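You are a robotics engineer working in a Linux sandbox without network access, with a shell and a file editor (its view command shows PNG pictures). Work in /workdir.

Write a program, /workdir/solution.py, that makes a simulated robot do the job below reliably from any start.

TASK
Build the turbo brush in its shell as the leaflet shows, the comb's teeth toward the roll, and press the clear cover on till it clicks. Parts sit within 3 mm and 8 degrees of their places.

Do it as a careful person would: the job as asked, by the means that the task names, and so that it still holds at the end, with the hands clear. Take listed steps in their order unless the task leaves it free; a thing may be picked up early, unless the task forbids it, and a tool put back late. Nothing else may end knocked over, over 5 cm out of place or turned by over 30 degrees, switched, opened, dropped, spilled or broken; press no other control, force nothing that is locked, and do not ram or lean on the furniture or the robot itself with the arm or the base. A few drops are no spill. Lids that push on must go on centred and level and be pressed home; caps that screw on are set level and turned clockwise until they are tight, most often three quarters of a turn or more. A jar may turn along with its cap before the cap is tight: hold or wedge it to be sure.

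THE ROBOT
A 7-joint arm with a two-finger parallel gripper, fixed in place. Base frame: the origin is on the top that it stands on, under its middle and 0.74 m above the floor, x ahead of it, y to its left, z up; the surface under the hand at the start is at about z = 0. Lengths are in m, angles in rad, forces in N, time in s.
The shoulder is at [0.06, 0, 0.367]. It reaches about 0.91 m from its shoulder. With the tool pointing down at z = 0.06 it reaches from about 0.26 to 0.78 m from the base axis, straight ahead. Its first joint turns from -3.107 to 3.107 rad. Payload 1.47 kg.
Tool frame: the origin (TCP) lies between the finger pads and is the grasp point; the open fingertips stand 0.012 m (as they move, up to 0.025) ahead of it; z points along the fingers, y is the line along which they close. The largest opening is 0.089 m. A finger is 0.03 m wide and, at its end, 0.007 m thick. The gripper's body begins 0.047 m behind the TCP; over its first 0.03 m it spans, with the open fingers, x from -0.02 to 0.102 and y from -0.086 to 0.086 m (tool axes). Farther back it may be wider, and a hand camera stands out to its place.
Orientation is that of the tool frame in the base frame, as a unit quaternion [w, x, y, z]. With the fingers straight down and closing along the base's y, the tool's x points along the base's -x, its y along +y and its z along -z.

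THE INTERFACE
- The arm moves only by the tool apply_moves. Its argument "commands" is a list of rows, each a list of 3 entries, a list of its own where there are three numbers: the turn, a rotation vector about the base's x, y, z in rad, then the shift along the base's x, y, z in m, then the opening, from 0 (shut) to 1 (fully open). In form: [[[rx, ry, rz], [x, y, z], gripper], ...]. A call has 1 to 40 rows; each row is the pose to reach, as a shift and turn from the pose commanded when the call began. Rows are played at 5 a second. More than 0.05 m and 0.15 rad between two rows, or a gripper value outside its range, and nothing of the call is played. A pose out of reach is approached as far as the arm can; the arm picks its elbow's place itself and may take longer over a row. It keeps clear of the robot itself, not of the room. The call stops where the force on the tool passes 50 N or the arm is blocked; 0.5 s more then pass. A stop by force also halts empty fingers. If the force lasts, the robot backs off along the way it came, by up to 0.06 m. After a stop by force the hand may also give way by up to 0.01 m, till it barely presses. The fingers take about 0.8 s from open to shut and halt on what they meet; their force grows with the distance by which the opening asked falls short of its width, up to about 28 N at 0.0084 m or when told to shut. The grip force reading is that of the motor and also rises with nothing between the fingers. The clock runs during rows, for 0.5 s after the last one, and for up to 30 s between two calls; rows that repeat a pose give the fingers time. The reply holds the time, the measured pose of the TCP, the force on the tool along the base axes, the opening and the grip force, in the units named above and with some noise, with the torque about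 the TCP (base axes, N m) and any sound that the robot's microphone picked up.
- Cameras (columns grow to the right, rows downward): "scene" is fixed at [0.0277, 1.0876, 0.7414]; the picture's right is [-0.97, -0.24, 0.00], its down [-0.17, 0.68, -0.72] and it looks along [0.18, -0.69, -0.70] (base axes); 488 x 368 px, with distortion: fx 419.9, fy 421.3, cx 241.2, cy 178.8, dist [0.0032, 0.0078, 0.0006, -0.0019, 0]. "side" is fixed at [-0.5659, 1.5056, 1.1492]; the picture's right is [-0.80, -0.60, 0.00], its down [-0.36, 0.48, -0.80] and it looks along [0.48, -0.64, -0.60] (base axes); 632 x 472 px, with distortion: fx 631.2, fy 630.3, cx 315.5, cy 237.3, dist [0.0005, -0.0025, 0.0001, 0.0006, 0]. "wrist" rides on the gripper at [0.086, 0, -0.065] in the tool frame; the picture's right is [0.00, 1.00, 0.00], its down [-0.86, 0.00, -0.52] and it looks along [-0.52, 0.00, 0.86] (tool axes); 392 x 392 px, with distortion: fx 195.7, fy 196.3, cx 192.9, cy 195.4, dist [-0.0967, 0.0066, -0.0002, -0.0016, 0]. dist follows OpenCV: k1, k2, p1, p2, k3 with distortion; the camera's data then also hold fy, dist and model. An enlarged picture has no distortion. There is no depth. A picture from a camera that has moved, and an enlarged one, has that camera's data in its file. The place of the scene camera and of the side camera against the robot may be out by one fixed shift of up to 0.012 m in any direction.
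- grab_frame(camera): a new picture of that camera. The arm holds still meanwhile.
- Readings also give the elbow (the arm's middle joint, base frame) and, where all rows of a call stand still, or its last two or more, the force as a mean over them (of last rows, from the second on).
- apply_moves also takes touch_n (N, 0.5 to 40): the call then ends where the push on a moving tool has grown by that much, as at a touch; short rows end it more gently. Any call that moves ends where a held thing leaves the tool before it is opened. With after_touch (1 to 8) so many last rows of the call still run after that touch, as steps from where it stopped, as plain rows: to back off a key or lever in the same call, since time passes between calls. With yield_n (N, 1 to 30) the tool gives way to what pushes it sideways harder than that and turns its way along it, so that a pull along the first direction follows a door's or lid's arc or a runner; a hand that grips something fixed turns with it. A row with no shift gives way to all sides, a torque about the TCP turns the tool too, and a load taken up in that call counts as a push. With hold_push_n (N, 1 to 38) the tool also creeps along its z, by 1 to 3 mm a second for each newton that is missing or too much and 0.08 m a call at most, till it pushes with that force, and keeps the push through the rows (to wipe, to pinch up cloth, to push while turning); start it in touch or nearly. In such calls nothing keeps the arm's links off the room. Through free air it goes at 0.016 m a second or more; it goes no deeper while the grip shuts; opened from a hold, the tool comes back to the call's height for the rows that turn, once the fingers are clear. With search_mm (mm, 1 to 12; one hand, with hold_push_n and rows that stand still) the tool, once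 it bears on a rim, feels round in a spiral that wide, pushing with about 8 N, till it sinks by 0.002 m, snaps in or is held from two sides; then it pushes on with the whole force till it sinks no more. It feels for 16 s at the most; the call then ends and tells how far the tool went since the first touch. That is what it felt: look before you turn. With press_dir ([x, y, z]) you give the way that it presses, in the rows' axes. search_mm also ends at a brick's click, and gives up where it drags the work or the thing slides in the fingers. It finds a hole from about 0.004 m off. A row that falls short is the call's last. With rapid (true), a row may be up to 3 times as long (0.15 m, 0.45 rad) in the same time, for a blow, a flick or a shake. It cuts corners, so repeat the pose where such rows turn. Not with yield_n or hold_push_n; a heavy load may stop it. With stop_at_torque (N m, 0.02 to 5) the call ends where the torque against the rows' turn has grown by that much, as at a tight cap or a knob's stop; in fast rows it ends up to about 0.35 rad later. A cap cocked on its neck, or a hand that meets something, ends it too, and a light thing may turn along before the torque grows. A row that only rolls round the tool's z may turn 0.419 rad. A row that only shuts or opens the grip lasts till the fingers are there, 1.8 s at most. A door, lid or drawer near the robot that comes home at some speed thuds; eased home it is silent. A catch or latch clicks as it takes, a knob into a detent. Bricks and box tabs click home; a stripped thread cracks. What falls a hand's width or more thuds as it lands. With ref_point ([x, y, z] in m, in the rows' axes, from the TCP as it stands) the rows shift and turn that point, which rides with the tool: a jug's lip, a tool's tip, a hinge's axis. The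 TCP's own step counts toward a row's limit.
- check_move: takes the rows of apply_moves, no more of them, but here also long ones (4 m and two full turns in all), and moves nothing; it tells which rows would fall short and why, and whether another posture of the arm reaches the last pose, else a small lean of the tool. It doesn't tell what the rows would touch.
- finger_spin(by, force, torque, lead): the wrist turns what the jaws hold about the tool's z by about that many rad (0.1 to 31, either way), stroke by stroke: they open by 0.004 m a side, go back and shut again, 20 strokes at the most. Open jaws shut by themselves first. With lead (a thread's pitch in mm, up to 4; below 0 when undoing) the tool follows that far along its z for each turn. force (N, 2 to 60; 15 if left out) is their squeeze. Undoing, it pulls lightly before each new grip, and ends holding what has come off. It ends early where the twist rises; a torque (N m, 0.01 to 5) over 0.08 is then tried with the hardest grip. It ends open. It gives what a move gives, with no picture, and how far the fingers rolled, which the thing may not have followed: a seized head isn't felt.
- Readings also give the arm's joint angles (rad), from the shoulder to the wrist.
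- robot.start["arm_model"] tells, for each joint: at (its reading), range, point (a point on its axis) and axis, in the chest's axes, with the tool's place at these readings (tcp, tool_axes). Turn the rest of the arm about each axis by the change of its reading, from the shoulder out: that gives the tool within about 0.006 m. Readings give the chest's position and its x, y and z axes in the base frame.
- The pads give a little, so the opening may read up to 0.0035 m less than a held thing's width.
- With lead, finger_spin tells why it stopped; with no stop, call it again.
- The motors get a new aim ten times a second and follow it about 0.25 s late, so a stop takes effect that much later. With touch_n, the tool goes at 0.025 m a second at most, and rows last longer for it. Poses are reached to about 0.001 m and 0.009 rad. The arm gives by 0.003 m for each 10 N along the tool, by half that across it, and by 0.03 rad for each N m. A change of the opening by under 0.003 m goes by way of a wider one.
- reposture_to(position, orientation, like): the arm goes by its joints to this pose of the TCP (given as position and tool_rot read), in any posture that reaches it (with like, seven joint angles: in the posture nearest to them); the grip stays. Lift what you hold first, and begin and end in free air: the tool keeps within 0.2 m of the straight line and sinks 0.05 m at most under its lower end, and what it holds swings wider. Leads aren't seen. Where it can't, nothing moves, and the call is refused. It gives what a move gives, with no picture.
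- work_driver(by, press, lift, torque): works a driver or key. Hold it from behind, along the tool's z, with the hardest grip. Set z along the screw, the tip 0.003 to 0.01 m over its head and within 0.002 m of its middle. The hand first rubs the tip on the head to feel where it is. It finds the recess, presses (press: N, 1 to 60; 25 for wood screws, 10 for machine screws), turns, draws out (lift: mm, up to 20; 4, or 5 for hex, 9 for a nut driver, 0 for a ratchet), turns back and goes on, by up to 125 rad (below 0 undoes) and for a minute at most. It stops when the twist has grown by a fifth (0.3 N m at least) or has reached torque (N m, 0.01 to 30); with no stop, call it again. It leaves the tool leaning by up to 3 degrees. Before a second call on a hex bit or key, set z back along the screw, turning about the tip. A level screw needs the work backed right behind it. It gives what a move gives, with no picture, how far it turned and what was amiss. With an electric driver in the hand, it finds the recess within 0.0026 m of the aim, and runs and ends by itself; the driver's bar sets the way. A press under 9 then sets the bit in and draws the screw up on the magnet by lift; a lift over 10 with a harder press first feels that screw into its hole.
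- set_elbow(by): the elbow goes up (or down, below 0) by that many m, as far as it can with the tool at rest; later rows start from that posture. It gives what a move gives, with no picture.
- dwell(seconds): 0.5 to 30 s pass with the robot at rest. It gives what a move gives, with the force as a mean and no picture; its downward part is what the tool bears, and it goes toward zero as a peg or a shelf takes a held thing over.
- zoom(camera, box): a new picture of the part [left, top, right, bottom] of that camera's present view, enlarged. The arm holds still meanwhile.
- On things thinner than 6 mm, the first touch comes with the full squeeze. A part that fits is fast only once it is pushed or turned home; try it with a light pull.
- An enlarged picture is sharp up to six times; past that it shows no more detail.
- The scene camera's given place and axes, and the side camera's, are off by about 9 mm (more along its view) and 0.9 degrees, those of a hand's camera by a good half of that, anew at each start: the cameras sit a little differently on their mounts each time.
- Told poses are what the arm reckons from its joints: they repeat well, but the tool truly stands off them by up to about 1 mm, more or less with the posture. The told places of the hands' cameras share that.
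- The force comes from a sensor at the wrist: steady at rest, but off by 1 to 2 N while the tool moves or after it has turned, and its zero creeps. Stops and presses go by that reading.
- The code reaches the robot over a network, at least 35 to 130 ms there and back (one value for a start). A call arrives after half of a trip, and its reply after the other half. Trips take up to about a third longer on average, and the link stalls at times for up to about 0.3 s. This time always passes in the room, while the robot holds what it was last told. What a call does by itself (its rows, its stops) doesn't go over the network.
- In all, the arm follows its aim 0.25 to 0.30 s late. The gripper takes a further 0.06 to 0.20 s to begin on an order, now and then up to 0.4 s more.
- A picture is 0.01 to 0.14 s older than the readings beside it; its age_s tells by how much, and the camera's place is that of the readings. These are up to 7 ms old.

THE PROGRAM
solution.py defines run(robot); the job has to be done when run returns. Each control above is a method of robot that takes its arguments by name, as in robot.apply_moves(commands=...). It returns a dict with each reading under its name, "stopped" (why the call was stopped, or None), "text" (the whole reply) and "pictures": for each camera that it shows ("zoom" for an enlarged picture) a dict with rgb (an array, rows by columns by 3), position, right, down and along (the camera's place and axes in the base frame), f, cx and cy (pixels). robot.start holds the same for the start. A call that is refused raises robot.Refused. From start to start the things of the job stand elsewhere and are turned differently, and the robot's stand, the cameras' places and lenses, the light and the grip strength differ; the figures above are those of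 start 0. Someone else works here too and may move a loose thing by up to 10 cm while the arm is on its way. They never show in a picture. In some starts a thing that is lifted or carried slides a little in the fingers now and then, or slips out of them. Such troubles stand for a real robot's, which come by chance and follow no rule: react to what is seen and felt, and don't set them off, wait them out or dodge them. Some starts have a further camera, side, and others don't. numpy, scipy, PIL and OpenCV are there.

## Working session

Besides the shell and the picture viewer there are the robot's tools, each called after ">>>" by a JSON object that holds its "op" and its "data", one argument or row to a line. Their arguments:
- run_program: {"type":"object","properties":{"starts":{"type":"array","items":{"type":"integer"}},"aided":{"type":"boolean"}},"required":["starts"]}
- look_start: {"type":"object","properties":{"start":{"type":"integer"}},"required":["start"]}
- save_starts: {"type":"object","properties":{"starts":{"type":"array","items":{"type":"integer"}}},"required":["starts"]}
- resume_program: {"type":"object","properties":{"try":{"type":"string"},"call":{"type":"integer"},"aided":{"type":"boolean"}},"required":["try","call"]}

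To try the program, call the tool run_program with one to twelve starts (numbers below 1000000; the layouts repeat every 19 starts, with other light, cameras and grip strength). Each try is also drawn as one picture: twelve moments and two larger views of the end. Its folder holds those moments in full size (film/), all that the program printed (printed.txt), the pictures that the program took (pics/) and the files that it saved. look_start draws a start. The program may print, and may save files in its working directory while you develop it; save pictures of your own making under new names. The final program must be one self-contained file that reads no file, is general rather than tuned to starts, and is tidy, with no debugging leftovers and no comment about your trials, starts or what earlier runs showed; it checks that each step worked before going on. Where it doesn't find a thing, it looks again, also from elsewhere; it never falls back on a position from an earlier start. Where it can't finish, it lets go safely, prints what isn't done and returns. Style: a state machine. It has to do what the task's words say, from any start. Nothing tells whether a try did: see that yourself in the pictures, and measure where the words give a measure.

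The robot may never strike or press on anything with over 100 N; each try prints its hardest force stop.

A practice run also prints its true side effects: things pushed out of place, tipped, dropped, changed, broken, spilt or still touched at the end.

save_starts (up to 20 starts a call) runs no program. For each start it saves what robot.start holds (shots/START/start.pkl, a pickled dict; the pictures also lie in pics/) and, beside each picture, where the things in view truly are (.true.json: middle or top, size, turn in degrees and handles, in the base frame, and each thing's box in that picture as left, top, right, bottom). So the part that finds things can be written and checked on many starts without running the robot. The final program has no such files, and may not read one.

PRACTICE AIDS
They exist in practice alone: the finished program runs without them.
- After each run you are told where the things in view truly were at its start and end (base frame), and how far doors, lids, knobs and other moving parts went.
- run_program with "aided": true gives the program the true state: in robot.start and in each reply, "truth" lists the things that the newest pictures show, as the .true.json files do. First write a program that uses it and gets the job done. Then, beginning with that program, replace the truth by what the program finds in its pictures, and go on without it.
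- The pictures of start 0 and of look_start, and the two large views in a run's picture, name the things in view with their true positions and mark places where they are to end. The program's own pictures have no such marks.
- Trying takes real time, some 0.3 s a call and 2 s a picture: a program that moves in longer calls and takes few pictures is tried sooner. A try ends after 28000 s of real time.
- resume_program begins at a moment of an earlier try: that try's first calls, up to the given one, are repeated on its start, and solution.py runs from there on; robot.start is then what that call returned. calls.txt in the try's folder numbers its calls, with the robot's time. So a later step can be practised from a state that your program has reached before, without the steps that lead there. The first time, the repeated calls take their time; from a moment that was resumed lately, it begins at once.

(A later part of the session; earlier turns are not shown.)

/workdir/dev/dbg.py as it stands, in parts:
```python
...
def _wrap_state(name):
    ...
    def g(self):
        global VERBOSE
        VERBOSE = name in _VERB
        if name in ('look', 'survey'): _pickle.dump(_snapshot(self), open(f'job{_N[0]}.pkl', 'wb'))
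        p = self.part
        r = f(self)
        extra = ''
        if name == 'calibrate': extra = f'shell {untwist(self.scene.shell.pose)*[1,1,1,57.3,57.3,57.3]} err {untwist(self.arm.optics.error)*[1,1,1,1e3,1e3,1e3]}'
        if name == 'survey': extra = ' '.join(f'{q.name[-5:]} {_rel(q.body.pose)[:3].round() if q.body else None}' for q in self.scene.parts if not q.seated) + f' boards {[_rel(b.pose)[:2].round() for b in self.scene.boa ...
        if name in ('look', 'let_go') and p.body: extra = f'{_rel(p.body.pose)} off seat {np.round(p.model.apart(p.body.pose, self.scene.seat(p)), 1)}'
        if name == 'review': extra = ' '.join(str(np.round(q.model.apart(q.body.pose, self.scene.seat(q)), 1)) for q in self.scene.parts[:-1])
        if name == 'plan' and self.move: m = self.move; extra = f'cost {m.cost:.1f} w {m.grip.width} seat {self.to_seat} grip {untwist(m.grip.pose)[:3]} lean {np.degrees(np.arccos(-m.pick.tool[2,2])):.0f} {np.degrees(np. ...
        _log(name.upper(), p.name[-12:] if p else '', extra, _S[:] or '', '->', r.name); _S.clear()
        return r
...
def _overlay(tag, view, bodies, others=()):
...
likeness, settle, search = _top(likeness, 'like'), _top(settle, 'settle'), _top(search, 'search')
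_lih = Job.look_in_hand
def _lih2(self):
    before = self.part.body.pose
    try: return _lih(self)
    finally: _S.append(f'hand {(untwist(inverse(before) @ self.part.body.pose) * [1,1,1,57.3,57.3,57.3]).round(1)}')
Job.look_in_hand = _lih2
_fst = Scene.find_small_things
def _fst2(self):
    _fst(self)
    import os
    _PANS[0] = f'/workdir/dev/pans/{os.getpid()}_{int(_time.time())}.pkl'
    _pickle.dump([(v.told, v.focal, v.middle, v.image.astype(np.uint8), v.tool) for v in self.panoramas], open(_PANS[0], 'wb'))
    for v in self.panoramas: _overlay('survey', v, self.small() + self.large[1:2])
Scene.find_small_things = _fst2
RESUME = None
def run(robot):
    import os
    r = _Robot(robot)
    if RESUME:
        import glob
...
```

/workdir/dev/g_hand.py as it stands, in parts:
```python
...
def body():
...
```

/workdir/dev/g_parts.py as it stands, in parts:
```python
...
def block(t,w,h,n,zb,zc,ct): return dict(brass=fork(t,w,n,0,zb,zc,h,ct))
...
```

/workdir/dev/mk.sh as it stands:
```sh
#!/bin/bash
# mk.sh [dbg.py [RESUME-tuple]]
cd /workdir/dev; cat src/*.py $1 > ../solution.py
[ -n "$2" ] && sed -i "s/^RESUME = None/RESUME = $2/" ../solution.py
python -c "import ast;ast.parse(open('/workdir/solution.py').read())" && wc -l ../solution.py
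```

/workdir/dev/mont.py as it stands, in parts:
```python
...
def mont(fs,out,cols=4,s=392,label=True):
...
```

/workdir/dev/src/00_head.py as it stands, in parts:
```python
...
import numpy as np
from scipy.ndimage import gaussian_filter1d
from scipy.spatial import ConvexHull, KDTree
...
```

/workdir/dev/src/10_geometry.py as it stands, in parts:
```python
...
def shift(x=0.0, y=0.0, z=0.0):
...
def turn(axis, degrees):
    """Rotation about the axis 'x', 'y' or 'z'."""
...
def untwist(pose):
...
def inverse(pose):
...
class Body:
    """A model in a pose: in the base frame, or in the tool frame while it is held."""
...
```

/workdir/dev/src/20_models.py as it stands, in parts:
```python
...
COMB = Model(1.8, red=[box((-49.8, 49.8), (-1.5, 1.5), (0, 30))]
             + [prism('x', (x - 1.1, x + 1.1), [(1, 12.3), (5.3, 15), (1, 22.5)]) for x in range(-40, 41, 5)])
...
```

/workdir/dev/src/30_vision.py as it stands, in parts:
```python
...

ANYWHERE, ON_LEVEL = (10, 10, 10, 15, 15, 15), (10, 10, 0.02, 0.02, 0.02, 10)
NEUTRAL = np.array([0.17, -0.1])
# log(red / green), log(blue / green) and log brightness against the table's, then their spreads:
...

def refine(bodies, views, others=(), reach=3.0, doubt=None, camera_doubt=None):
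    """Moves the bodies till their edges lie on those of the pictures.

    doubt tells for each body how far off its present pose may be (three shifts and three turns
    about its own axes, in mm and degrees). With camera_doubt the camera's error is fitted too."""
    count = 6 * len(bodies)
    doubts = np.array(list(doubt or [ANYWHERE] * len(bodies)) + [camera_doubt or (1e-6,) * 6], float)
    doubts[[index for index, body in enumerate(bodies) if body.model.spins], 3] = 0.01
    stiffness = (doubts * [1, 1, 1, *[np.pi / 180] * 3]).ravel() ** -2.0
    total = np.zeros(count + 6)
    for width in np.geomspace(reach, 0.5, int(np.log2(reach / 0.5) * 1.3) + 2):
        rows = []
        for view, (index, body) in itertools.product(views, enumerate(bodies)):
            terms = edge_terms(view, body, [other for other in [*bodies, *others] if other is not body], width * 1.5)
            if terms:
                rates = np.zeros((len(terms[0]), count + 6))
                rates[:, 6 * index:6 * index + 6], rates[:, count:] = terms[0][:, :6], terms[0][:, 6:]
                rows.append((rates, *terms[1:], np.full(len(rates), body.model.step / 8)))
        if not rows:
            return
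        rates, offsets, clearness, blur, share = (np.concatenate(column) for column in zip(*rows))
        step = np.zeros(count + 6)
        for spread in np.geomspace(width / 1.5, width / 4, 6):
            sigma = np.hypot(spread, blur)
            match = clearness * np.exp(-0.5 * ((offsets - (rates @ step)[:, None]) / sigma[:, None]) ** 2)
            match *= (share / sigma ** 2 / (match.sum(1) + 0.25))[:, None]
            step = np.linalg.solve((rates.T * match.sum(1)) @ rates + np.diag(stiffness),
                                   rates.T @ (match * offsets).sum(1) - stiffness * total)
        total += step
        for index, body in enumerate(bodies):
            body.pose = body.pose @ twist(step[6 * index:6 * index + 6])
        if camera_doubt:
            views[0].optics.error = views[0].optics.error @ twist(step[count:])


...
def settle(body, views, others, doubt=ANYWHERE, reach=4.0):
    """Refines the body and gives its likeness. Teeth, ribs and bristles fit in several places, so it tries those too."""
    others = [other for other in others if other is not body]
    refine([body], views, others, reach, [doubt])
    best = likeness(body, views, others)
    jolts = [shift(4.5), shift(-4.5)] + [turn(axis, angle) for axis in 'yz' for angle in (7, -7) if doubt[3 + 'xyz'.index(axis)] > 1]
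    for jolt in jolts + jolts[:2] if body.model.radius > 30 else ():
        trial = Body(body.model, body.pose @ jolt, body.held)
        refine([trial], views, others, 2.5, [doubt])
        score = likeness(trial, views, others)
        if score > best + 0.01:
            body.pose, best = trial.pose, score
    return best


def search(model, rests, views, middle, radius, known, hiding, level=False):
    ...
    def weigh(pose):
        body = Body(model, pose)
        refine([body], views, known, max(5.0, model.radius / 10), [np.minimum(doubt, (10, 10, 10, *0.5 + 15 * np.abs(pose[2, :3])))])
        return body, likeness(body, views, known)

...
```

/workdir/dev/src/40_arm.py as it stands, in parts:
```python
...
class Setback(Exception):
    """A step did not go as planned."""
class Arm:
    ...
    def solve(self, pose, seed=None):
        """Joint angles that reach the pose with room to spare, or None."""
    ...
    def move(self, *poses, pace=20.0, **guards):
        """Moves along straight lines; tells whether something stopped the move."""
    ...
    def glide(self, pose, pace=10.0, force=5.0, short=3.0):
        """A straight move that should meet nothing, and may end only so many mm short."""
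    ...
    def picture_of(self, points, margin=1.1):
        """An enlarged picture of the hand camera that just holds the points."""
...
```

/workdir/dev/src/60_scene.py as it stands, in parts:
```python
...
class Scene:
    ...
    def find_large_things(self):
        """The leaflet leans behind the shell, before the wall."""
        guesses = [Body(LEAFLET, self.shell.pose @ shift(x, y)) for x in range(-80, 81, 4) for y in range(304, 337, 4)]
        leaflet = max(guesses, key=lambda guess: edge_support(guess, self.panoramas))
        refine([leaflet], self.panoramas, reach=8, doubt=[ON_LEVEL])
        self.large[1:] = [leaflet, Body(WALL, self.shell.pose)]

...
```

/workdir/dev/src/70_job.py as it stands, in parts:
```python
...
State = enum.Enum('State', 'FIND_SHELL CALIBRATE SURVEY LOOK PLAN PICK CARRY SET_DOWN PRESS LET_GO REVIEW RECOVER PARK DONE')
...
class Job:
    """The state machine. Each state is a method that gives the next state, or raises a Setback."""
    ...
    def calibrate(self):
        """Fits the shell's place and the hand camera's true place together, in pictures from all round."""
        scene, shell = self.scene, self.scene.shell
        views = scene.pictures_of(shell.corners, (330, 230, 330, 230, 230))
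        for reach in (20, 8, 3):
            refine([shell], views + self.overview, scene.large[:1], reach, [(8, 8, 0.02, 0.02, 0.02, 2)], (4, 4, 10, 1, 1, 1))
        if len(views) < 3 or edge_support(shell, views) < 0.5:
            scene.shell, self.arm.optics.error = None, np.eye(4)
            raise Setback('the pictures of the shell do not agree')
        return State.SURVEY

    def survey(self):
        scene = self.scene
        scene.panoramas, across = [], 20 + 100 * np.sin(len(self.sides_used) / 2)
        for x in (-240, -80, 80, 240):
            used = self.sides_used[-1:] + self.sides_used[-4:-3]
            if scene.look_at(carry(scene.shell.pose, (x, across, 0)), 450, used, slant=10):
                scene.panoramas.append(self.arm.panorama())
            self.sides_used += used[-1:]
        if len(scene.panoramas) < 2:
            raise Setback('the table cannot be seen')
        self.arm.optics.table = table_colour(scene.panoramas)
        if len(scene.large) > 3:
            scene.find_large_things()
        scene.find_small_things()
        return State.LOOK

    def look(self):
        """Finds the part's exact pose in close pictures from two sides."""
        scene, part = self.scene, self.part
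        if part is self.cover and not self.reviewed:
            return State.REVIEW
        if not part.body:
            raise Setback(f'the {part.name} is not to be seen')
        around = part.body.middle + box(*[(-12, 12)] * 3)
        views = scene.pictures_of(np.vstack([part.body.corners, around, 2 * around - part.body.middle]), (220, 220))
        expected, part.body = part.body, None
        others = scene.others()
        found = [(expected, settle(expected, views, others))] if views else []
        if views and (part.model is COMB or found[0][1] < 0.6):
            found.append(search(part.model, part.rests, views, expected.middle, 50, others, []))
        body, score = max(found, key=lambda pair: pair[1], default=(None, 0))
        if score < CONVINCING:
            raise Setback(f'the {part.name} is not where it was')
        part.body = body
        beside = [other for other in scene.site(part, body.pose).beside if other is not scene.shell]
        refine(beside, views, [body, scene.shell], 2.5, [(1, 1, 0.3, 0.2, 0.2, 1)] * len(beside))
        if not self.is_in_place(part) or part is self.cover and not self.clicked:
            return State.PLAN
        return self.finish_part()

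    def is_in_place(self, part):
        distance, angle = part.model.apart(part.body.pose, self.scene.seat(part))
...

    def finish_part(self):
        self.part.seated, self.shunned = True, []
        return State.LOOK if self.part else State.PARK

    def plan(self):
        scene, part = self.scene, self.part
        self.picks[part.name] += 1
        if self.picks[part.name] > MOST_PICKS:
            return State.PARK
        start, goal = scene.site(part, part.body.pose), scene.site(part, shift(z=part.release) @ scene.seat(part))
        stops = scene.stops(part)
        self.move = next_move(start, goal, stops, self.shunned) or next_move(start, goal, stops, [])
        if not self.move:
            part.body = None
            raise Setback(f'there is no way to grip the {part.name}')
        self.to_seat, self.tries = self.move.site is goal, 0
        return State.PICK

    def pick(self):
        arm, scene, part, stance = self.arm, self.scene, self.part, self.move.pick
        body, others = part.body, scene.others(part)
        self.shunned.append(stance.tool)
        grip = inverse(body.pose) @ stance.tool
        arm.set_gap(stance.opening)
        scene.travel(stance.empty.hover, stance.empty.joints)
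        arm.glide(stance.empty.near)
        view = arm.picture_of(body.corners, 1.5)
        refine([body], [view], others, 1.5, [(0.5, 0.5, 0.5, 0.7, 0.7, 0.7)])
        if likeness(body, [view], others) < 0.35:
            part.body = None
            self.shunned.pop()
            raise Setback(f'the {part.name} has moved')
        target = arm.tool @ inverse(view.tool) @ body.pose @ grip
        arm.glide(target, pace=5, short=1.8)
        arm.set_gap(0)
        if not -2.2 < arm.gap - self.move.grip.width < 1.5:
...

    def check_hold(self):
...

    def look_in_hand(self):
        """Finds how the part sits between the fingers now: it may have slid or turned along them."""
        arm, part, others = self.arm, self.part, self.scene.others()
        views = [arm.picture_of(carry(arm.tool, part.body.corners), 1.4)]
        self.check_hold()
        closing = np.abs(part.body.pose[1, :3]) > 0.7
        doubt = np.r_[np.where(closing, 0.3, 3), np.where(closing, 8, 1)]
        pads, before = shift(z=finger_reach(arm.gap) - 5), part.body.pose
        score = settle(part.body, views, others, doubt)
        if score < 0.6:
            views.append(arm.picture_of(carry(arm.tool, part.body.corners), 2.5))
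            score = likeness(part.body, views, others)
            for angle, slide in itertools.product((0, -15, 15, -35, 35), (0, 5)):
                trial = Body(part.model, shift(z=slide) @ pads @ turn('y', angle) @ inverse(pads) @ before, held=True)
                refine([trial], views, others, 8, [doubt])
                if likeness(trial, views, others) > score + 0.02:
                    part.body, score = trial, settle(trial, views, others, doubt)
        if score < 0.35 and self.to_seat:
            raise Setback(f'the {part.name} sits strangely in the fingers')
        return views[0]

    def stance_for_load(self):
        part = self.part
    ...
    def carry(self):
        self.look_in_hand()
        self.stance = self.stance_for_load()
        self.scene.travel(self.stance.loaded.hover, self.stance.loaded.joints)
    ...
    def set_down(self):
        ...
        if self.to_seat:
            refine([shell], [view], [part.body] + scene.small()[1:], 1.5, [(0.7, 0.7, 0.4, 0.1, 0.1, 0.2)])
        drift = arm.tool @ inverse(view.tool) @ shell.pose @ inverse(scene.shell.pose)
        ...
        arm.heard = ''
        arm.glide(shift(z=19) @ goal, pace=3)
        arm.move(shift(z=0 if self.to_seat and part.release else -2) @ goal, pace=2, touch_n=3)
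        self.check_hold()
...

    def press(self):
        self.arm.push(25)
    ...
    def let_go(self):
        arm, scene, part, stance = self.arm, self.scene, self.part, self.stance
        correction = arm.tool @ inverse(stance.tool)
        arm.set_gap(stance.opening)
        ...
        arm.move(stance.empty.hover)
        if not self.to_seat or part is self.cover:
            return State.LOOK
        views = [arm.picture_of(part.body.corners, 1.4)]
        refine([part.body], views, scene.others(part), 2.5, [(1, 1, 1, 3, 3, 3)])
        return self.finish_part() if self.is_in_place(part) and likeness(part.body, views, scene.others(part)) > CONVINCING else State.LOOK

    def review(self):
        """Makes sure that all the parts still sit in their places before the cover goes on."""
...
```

View /workdir/pics/m1.png

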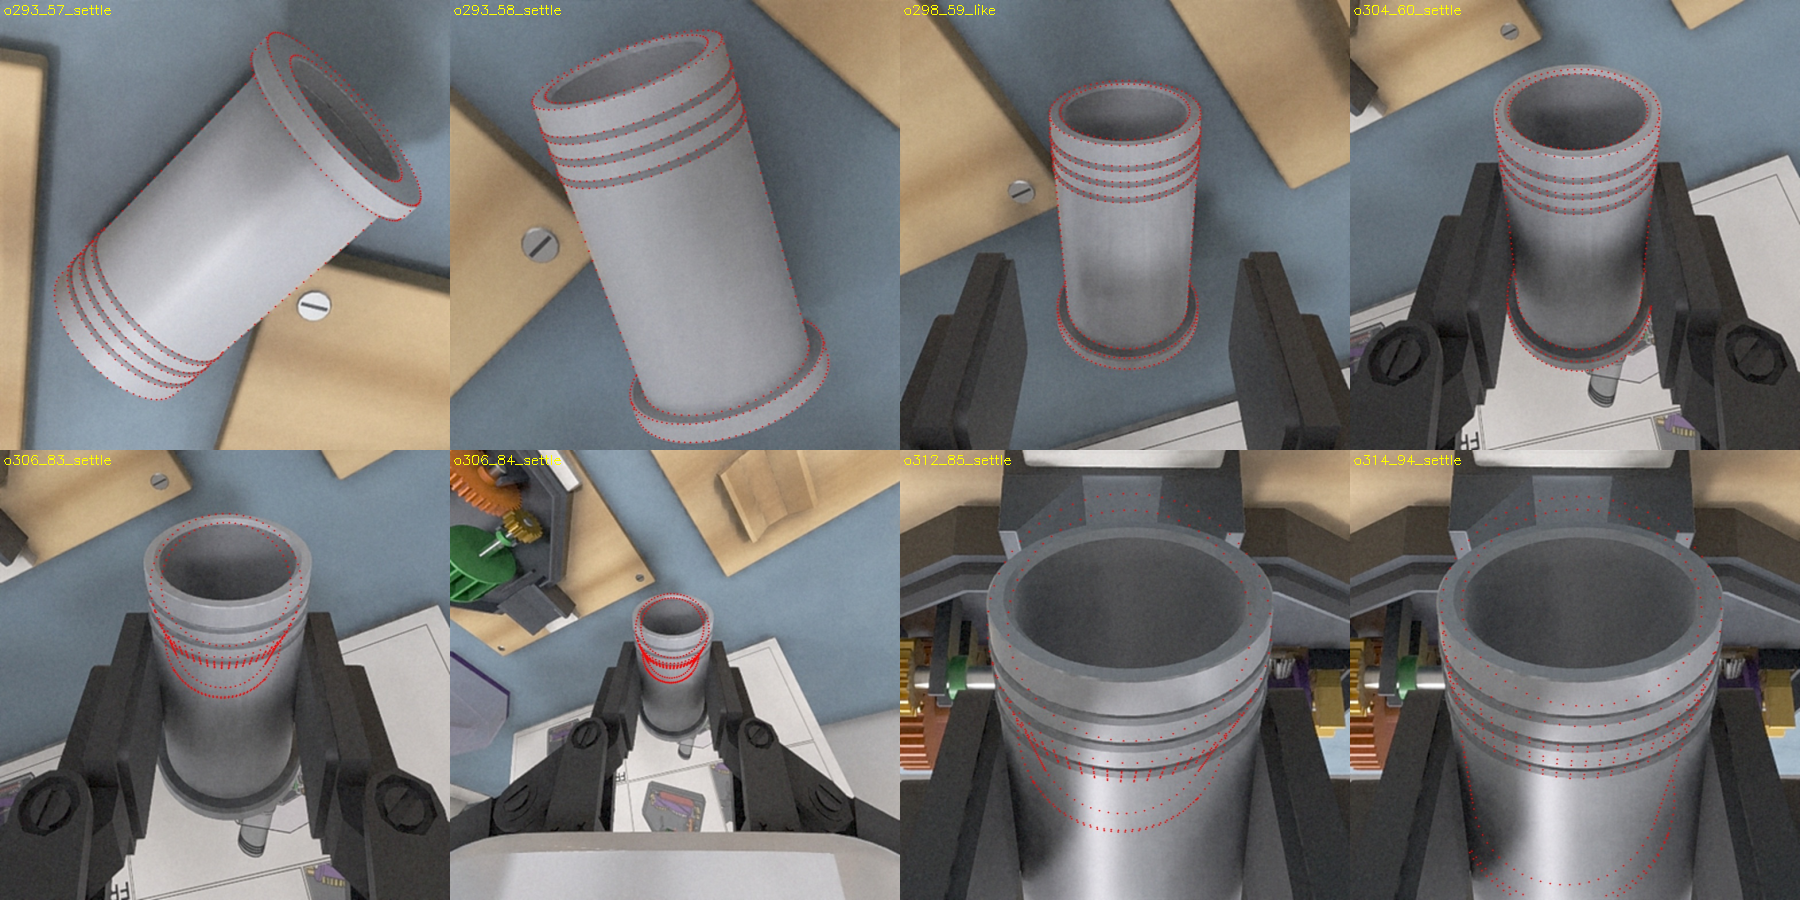

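```bash
cd /workdir; cat > dev/ov.py <<'E'
import sys,glob
sys.path.insert(0,'/workdir/dev')
from mont import mont
d=glob.glob(f'/workdir/runs/{sys.argv[1]}*')[0]; fs=[]
for a in sys.argv[2].split(','):
    x,y=(a.split('-')*2)[:2]
    fs+=[f for f in sorted(glob.glob(d+'/o*.jpg'),key=lambda f:int(f.split('/')[-1].split('_')[1])) if int(x)<=int(f.split('/')[-1][1:].split('_')[0])<=int(y)]
mont(fs[:24],'/workdir/pics/m1.png',int(sys.argv[3]) if len(sys.argv)>3 else 4,int(sys.argv[4]) if len(sys.argv)>4 else 392); print(len(fs))
E
python dev/ov.py 022_start3 131-156,258-263 4 450
```

```text
8
```

View /workdir/pics/m1.png

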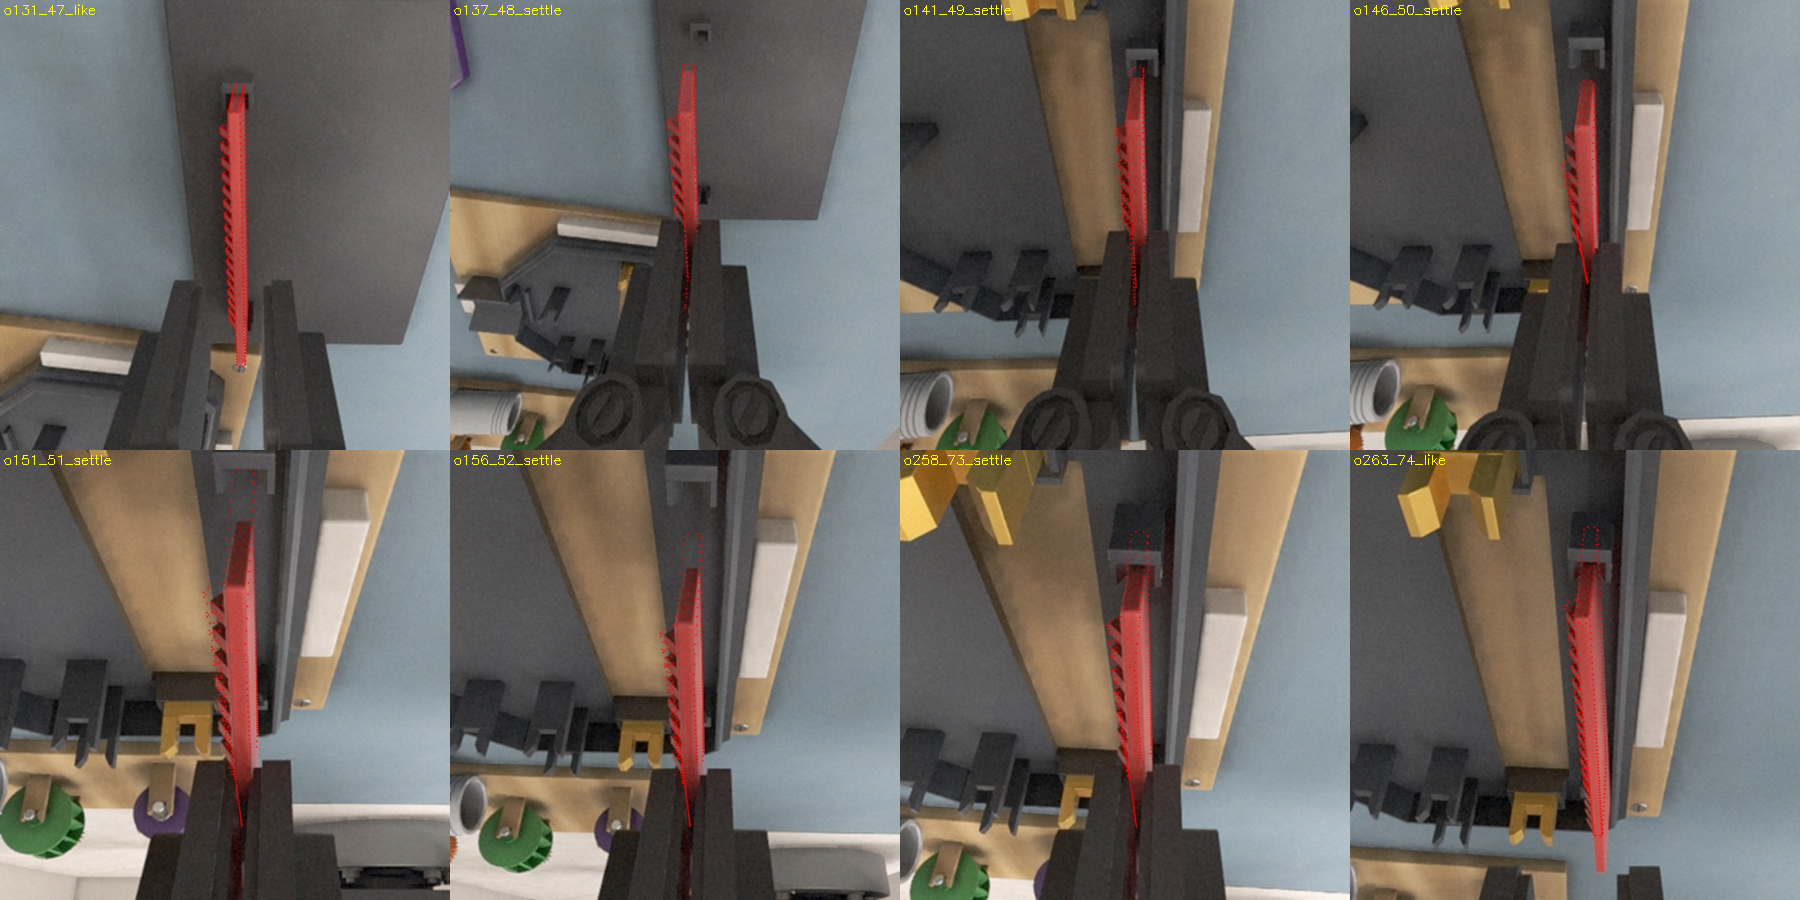

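```bash
cd /workdir/dev; grep -c "left the tool" ../runs/022_start*/printed.txt; grep -n "slipped\|left the tool" ../runs/022_start*/printed.txt | cut -c1-200; python - <<'E'
p='src/00_head.py'; s=open(p).read()
s=s.replace("from scipy.ndimage","from scipy.linalg import block_diag\nfrom scipy.ndimage")
open(p,'w').write(s)

p='src/30_vision.py'; s=open(p).read()
s=s.replace("""ANYWHERE, ON_LEVEL = (10, 10, 10, 15, 15, 15), (10, 10, 0.02, 0.02, 0.02, 10)
""","""# How far off a pose may be: three shifts in mm and three turns in degrees.
ANYWHERE, ON_LEVEL, IN_HAND = (10, 10, 10, 15, 15, 15), (10, 10, 0.02, 0.02, 0.02, 10), (0.6, 0.3, 1.2, 0.5, 1.5, 0.5)
PADS = shift(z=19)
""")
s=s.replace('''def refine(bodies, views, others=(), reach=3.0, doubt=None, camera_doubt=None):
    """Moves the bodies till their edges lie on those of the pictures.

    doubt tells for each body how far off its present pose may be (three shifts and three turns
    about its own axes, in mm and degrees). With camera_doubt the camera's error is fitted too."""
    count = 6 * len(bodies)
    doubts = np.array(list(doubt or [ANYWHERE] * len(bodies)) + [camera_doubt or (1e-6,) * 6], float)
    doubts[[index for index, body in enumerate(bodies) if body.model.spins], 3] = 0.01
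    stiffness = (doubts * [1, 1, 1, *[np.pi / 180] * 3]).ravel() ** -2.0
''','''def firmness(doubt, body=None):
    """The weight that holds a pose where it is. A doubt is about the body's own axes, or those of the pads that hold it."""
    weights = np.diag(np.r_[doubt[:3], np.radians(doubt[3:])] ** -2.0)
    if body and body.held:
        pose = inverse(PADS) @ body.pose
        axes = pose[:3, :3]
        rates = np.block([[axes, np.cross(pose[:3, 3], axes.T).T], [0 * axes, axes]])
        weights = rates.T @ weights @ rates
    weights[3, 3] += 1e8 * bool(body and body.model.spins)
    return weights


def refine(bodies, views, others, reach, doubt, camera_doubt=None):
    """Moves the bodies till their edges lie on those of the pictures. With camera_doubt the camera's error is fitted too."""
    count = 6 * len(bodies)
    stiffness = block_diag(*[firmness(doubt, body) for body in bodies], firmness(camera_doubt or (1e-6,) * 6))
''')
s=s.replace("""            step = np.linalg.solve((rates.T * match.sum(1)) @ rates + np.diag(stiffness),
                                   rates.T @ (match * offsets).sum(1) - stiffness * total)""","""            step = np.linalg.solve((rates.T * match.sum(1)) @ rates + stiffness, rates.T @ (match * offsets).sum(1) - stiffness @ total)""")
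s=s.replace("reach, [doubt])","reach, doubt)").replace("2.5, [doubt])","2.5, doubt)").replace("Body(body.model, body.pose @ jolt, body.held)","Body(body.model, body.pose @ jolt)")
s=s.replace("[np.minimum(doubt, (10, 10, 10, *0.5 + 15 * np.abs(pose[2, :3])))])","np.minimum(doubt, (10, 10, 10, *0.5 + 15 * np.abs(pose[2, :3]))))")
open(p,'w').write(s)

p='src/60_scene.py'; s=open(p).read()
s=s.replace("reach=8, doubt=[ON_LEVEL])","[], 8, ON_LEVEL)")
open(p,'w').write(s)

p='src/70_job.py'; s=open(p).read()
s=s.replace("[(8, 8, 0.02, 0.02, 0.02, 2)]","(8, 8, 0.02, 0.02, 0.02, 2)").replace("[(1, 1, 0.3, 0.2, 0.2, 1)] * len(beside)","(1, 1, 0.3, 0.2, 0.2, 1)")
s=s.replace("[(0.5, 0.5, 0.5, 0.7, 0.7, 0.7)]","(0.4, 0.4, 0.3, 0.5, 0.5, 0.5)").replace("[(0.7, 0.7, 0.4, 0.1, 0.1, 0.2)]","(0.7, 0.7, 0.4, 0.1, 0.1, 0.2)").replace("[(1, 1, 1, 3, 3, 3)]","(1, 1, 1, 3, 3, 3)")
s=s.replace("if likeness(body, [view], others) < 0.35:","if edge_support(body, [view], others) < 0.4:")
a=s.index("    def look_in_hand(self):"); b=s.index("    def stance_for_load")
s=s[:a]+'''    def look_in_hand(self):
        """Finds how the part sits between the fingers now: it may have slid or turned along them."""
        arm, part, others = self.arm, self.part, self.scene.others()
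        view = arm.picture_of(carry(arm.tool, part.body.corners), 1.3)
        self.check_hold()
        before, best = part.body.pose, 0.0
        for slide, angle in [(0, 0), (2.5, 0), (5, 0)] + [(0, side * angle) for angle in (5, 11, 18, 27, 38) for side in (-1, 1)]:
            if best < 0.5 or abs(angle) < 10 and part.model is not COMB:
                trial = Body(part.model, shift(z=slide) @ PADS @ turn('y', angle) @ inverse(PADS) @ before, held=True)
                refine([trial], [view], others, 2.5, IN_HAND)
                score = edge_support(trial, [view], others)
                if score > best + 0.05:
                    part.body, best = trial, score
        if best < 0.35 and self.to_seat:
            raise Setback(f'the {part.name} sits strangely in the fingers')
        return view

'''+s[b:]
s=s.replace("""        arm.glide(shift(z=19) @ goal, pace=3)
        arm.move(""","""        if self.to_seat and part.model is COMB:
            goal = self.feel_for_holder(goal)
        else:
            arm.glide(shift(z=19) @ goal, pace=3)
        arm.move(""")
s=s.replace("""            self.look_in_hand()
            distance, angle""","""            self.look_in_hand()
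            distance, angle""")
s=s.replace("""    def press(self):""",'''    def feel_for_holder(self, goal):
        """The camera sees the held comb only edge-on. So one end dips into its holder and feels for the wall; that corrects the goal."""
        arm, held = self.arm, self.part.body.pose
        side = np.sign(held[0, 0])
        corner = goal @ held @ shift(49.8 * side)

        def dipped(outward, up, angle=6):
            return corner @ shift(side * outward, 0, up) @ turn('y', side * angle) @ inverse(corner) @ goal

        arm.glide(dipped(-2.5, 19), pace=3)
        if not arm.move(dipped(-2.5, 7), pace=2, touch_n=3) and arm.move(dipped(3.5, 7), pace=0.7, touch_n=2):
            outward = side * corner[:3, 0] @ (arm.tool - dipped(0, 7))[:3, 3]
            goal = dipped(outward, 0, 0)
            arm.move(shift(z=6) @ goal, pace=1, touch_n=3)
        return goal

    def press(self):''')
a=s.index("        if not self.to_seat or part is self.cover:\n            return State.LOOK"); b=s.index("    def review(self):")
s=s[:a]+"        return State.LOOK\n\n"+s[b:]
s=s.replace("arm, scene, part, stance = self.arm, self.scene, self.part, self.stance\n        correction","arm, part, stance = self.arm, self.part, self.stance\n        correction")
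s=s.replace("""        return self.finish_part()

    def is_in_place""","""        part.seated, self.shunned = True, []
        return State.LOOK if self.part else State.PARK

    def is_in_place""")
a=s.index("    def finish_part(self):"); b=s.index("    def plan(self):")
s=s[:a]+s[b:]
open(p,'w').write(s)

p='dbg.py'; s=open(p).read()
a=s.index("_lih = Job.look_in_hand"); b=s.index("Job.look_in_hand = _lih2")
s=s[:a]+'''_lih = Job.look_in_hand
def _lih2(self):
    before = self.part.body.pose; _last = []
    po = self.arm.picture_of
    self.arm.picture_of = lambda *a: (_last.append(po(*a)), _last[-1])[1]
    try: return _lih(self)
    finally:
        del self.arm.picture_of
        b = self.part.body
        _S.append(f'hand {_es(b, _last, self.scene.others()):.2f} {(untwist(inverse(PADS) @ b.pose @ inverse(before) @ PADS) * [1,1,1,57.3,57.3,57.3]).round(1)}')
        _overlay('hand', _last[0], [b], self.scene.others())
_es = edge_support
def _es2(body, views, others=()):
    r = _es(body, views, others)
    import sys
    if sys._getframe(1).f_code.co_name == 'pick': _S.append(f'edge {r:.2f}'); _overlay('pick', views[0], [body], others)
    return r
edge_support = _es2
'''+s[b:]
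s=s.replace("if name in ('look', 'let_go') and p.body","if name == 'look' and p.body")
open(p,'w').write(s)
E
grep -n "refine(" src/*.py | cut -c1-190; ./mk.sh dbg.py
```

```text
../runs/022_start10/printed.txt:3
../runs/022_start3/printed.txt:2
../runs/022_start10/printed.txt:118:SET_DOWN: the hose neck has slipped out
../runs/022_start10/printed.txt:119:[472 t657 r653]     apply {'touch_n': 15} [-181.2  -252.31   62.31] F [-0.21 -0.35  0.2 ] T [ 0.05 -0.02  0.01] 0.0 stopped in row 1: the held thing left the tool; 
../runs/022_start10/printed.txt:147:[599 t818 r813]     apply {'touch_n': 5.0} [ -63.15 -277.81   67.38] F [-0.07  0.92 -0.5 ] T [-0.11 -0.04 -0.04] 0.0 stopped in row 10: the held thing left the tool
../runs/022_start10/printed.txt:148:SET_DOWN: the hand fell short (stopped in row 10: the held thing left the tool; the commanded pose is now the measured one)
../runs/022_start3/printed.txt:243:[719 t995 r966]     repos {} [  33.09 -258.97  127.13] F [-0.6  0.8  1. ] T [-0.1  -0.13 -0.01] 0.0 the held thing left the tool; the commanded pose is now the measu
../runs/022_start3/printed.txt:246:[720 t998 r967]     apply {'touch_n': 15} [  32.99 -258.97  127.03] F [-0.1  0.3  0.2] T [-0.04 -0.02  0.  ] 0.0 stopped in row 1: the held thing left the tool; the 
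src/30_vision.py:178:def refine(bodies, views, others, reach, doubt, camera_doubt=None):
src/30_vision.py:284:    refine([body], views, others, reach, doubt)
src/30_vision.py:289:        refine([trial], views, others, 2.5, doubt)
src/30_vision.py:311:        refine([body], views, known, max(5.0, model.radius / 10), np.minimum(doubt, (10, 10, 10, *0.5 + 15 * np.abs(pose[2, :3]))))
src/60_scene.py:116:        refine([leaflet], self.panoramas, [], 8, ON_LEVEL)
src/70_job.py:63:            refine([shell], views + self.overview, scene.large[:1], reach, (8, 8, 0.02, 0.02, 0.02, 2), (4, 4, 10, 1, 1, 1))
src/70_job.py:104:        refine(beside, views, [body, scene.shell], 2.5, (1, 1, 0.3, 0.2, 0.2, 1))
src/70_job.py:137:        refine([body], [view], others, 1.5, (0.4, 0.4, 0.3, 0.5, 0.5, 0.5))
src/70_job.py:168:                refine([trial], [view], others, 2.5, IN_HAND)
src/70_job.py:199:            refine([shell], [view], [part.body] + scene.small()[1:], 1.5, (0.7, 0.7, 0.4, 0.1, 0.1, 0.2))
src/70_job.py:259:            refine([part.body], views, scene.others(part), 2.5, (1, 1, 1, 3, 3, 3))
1639 ../solution.py
```

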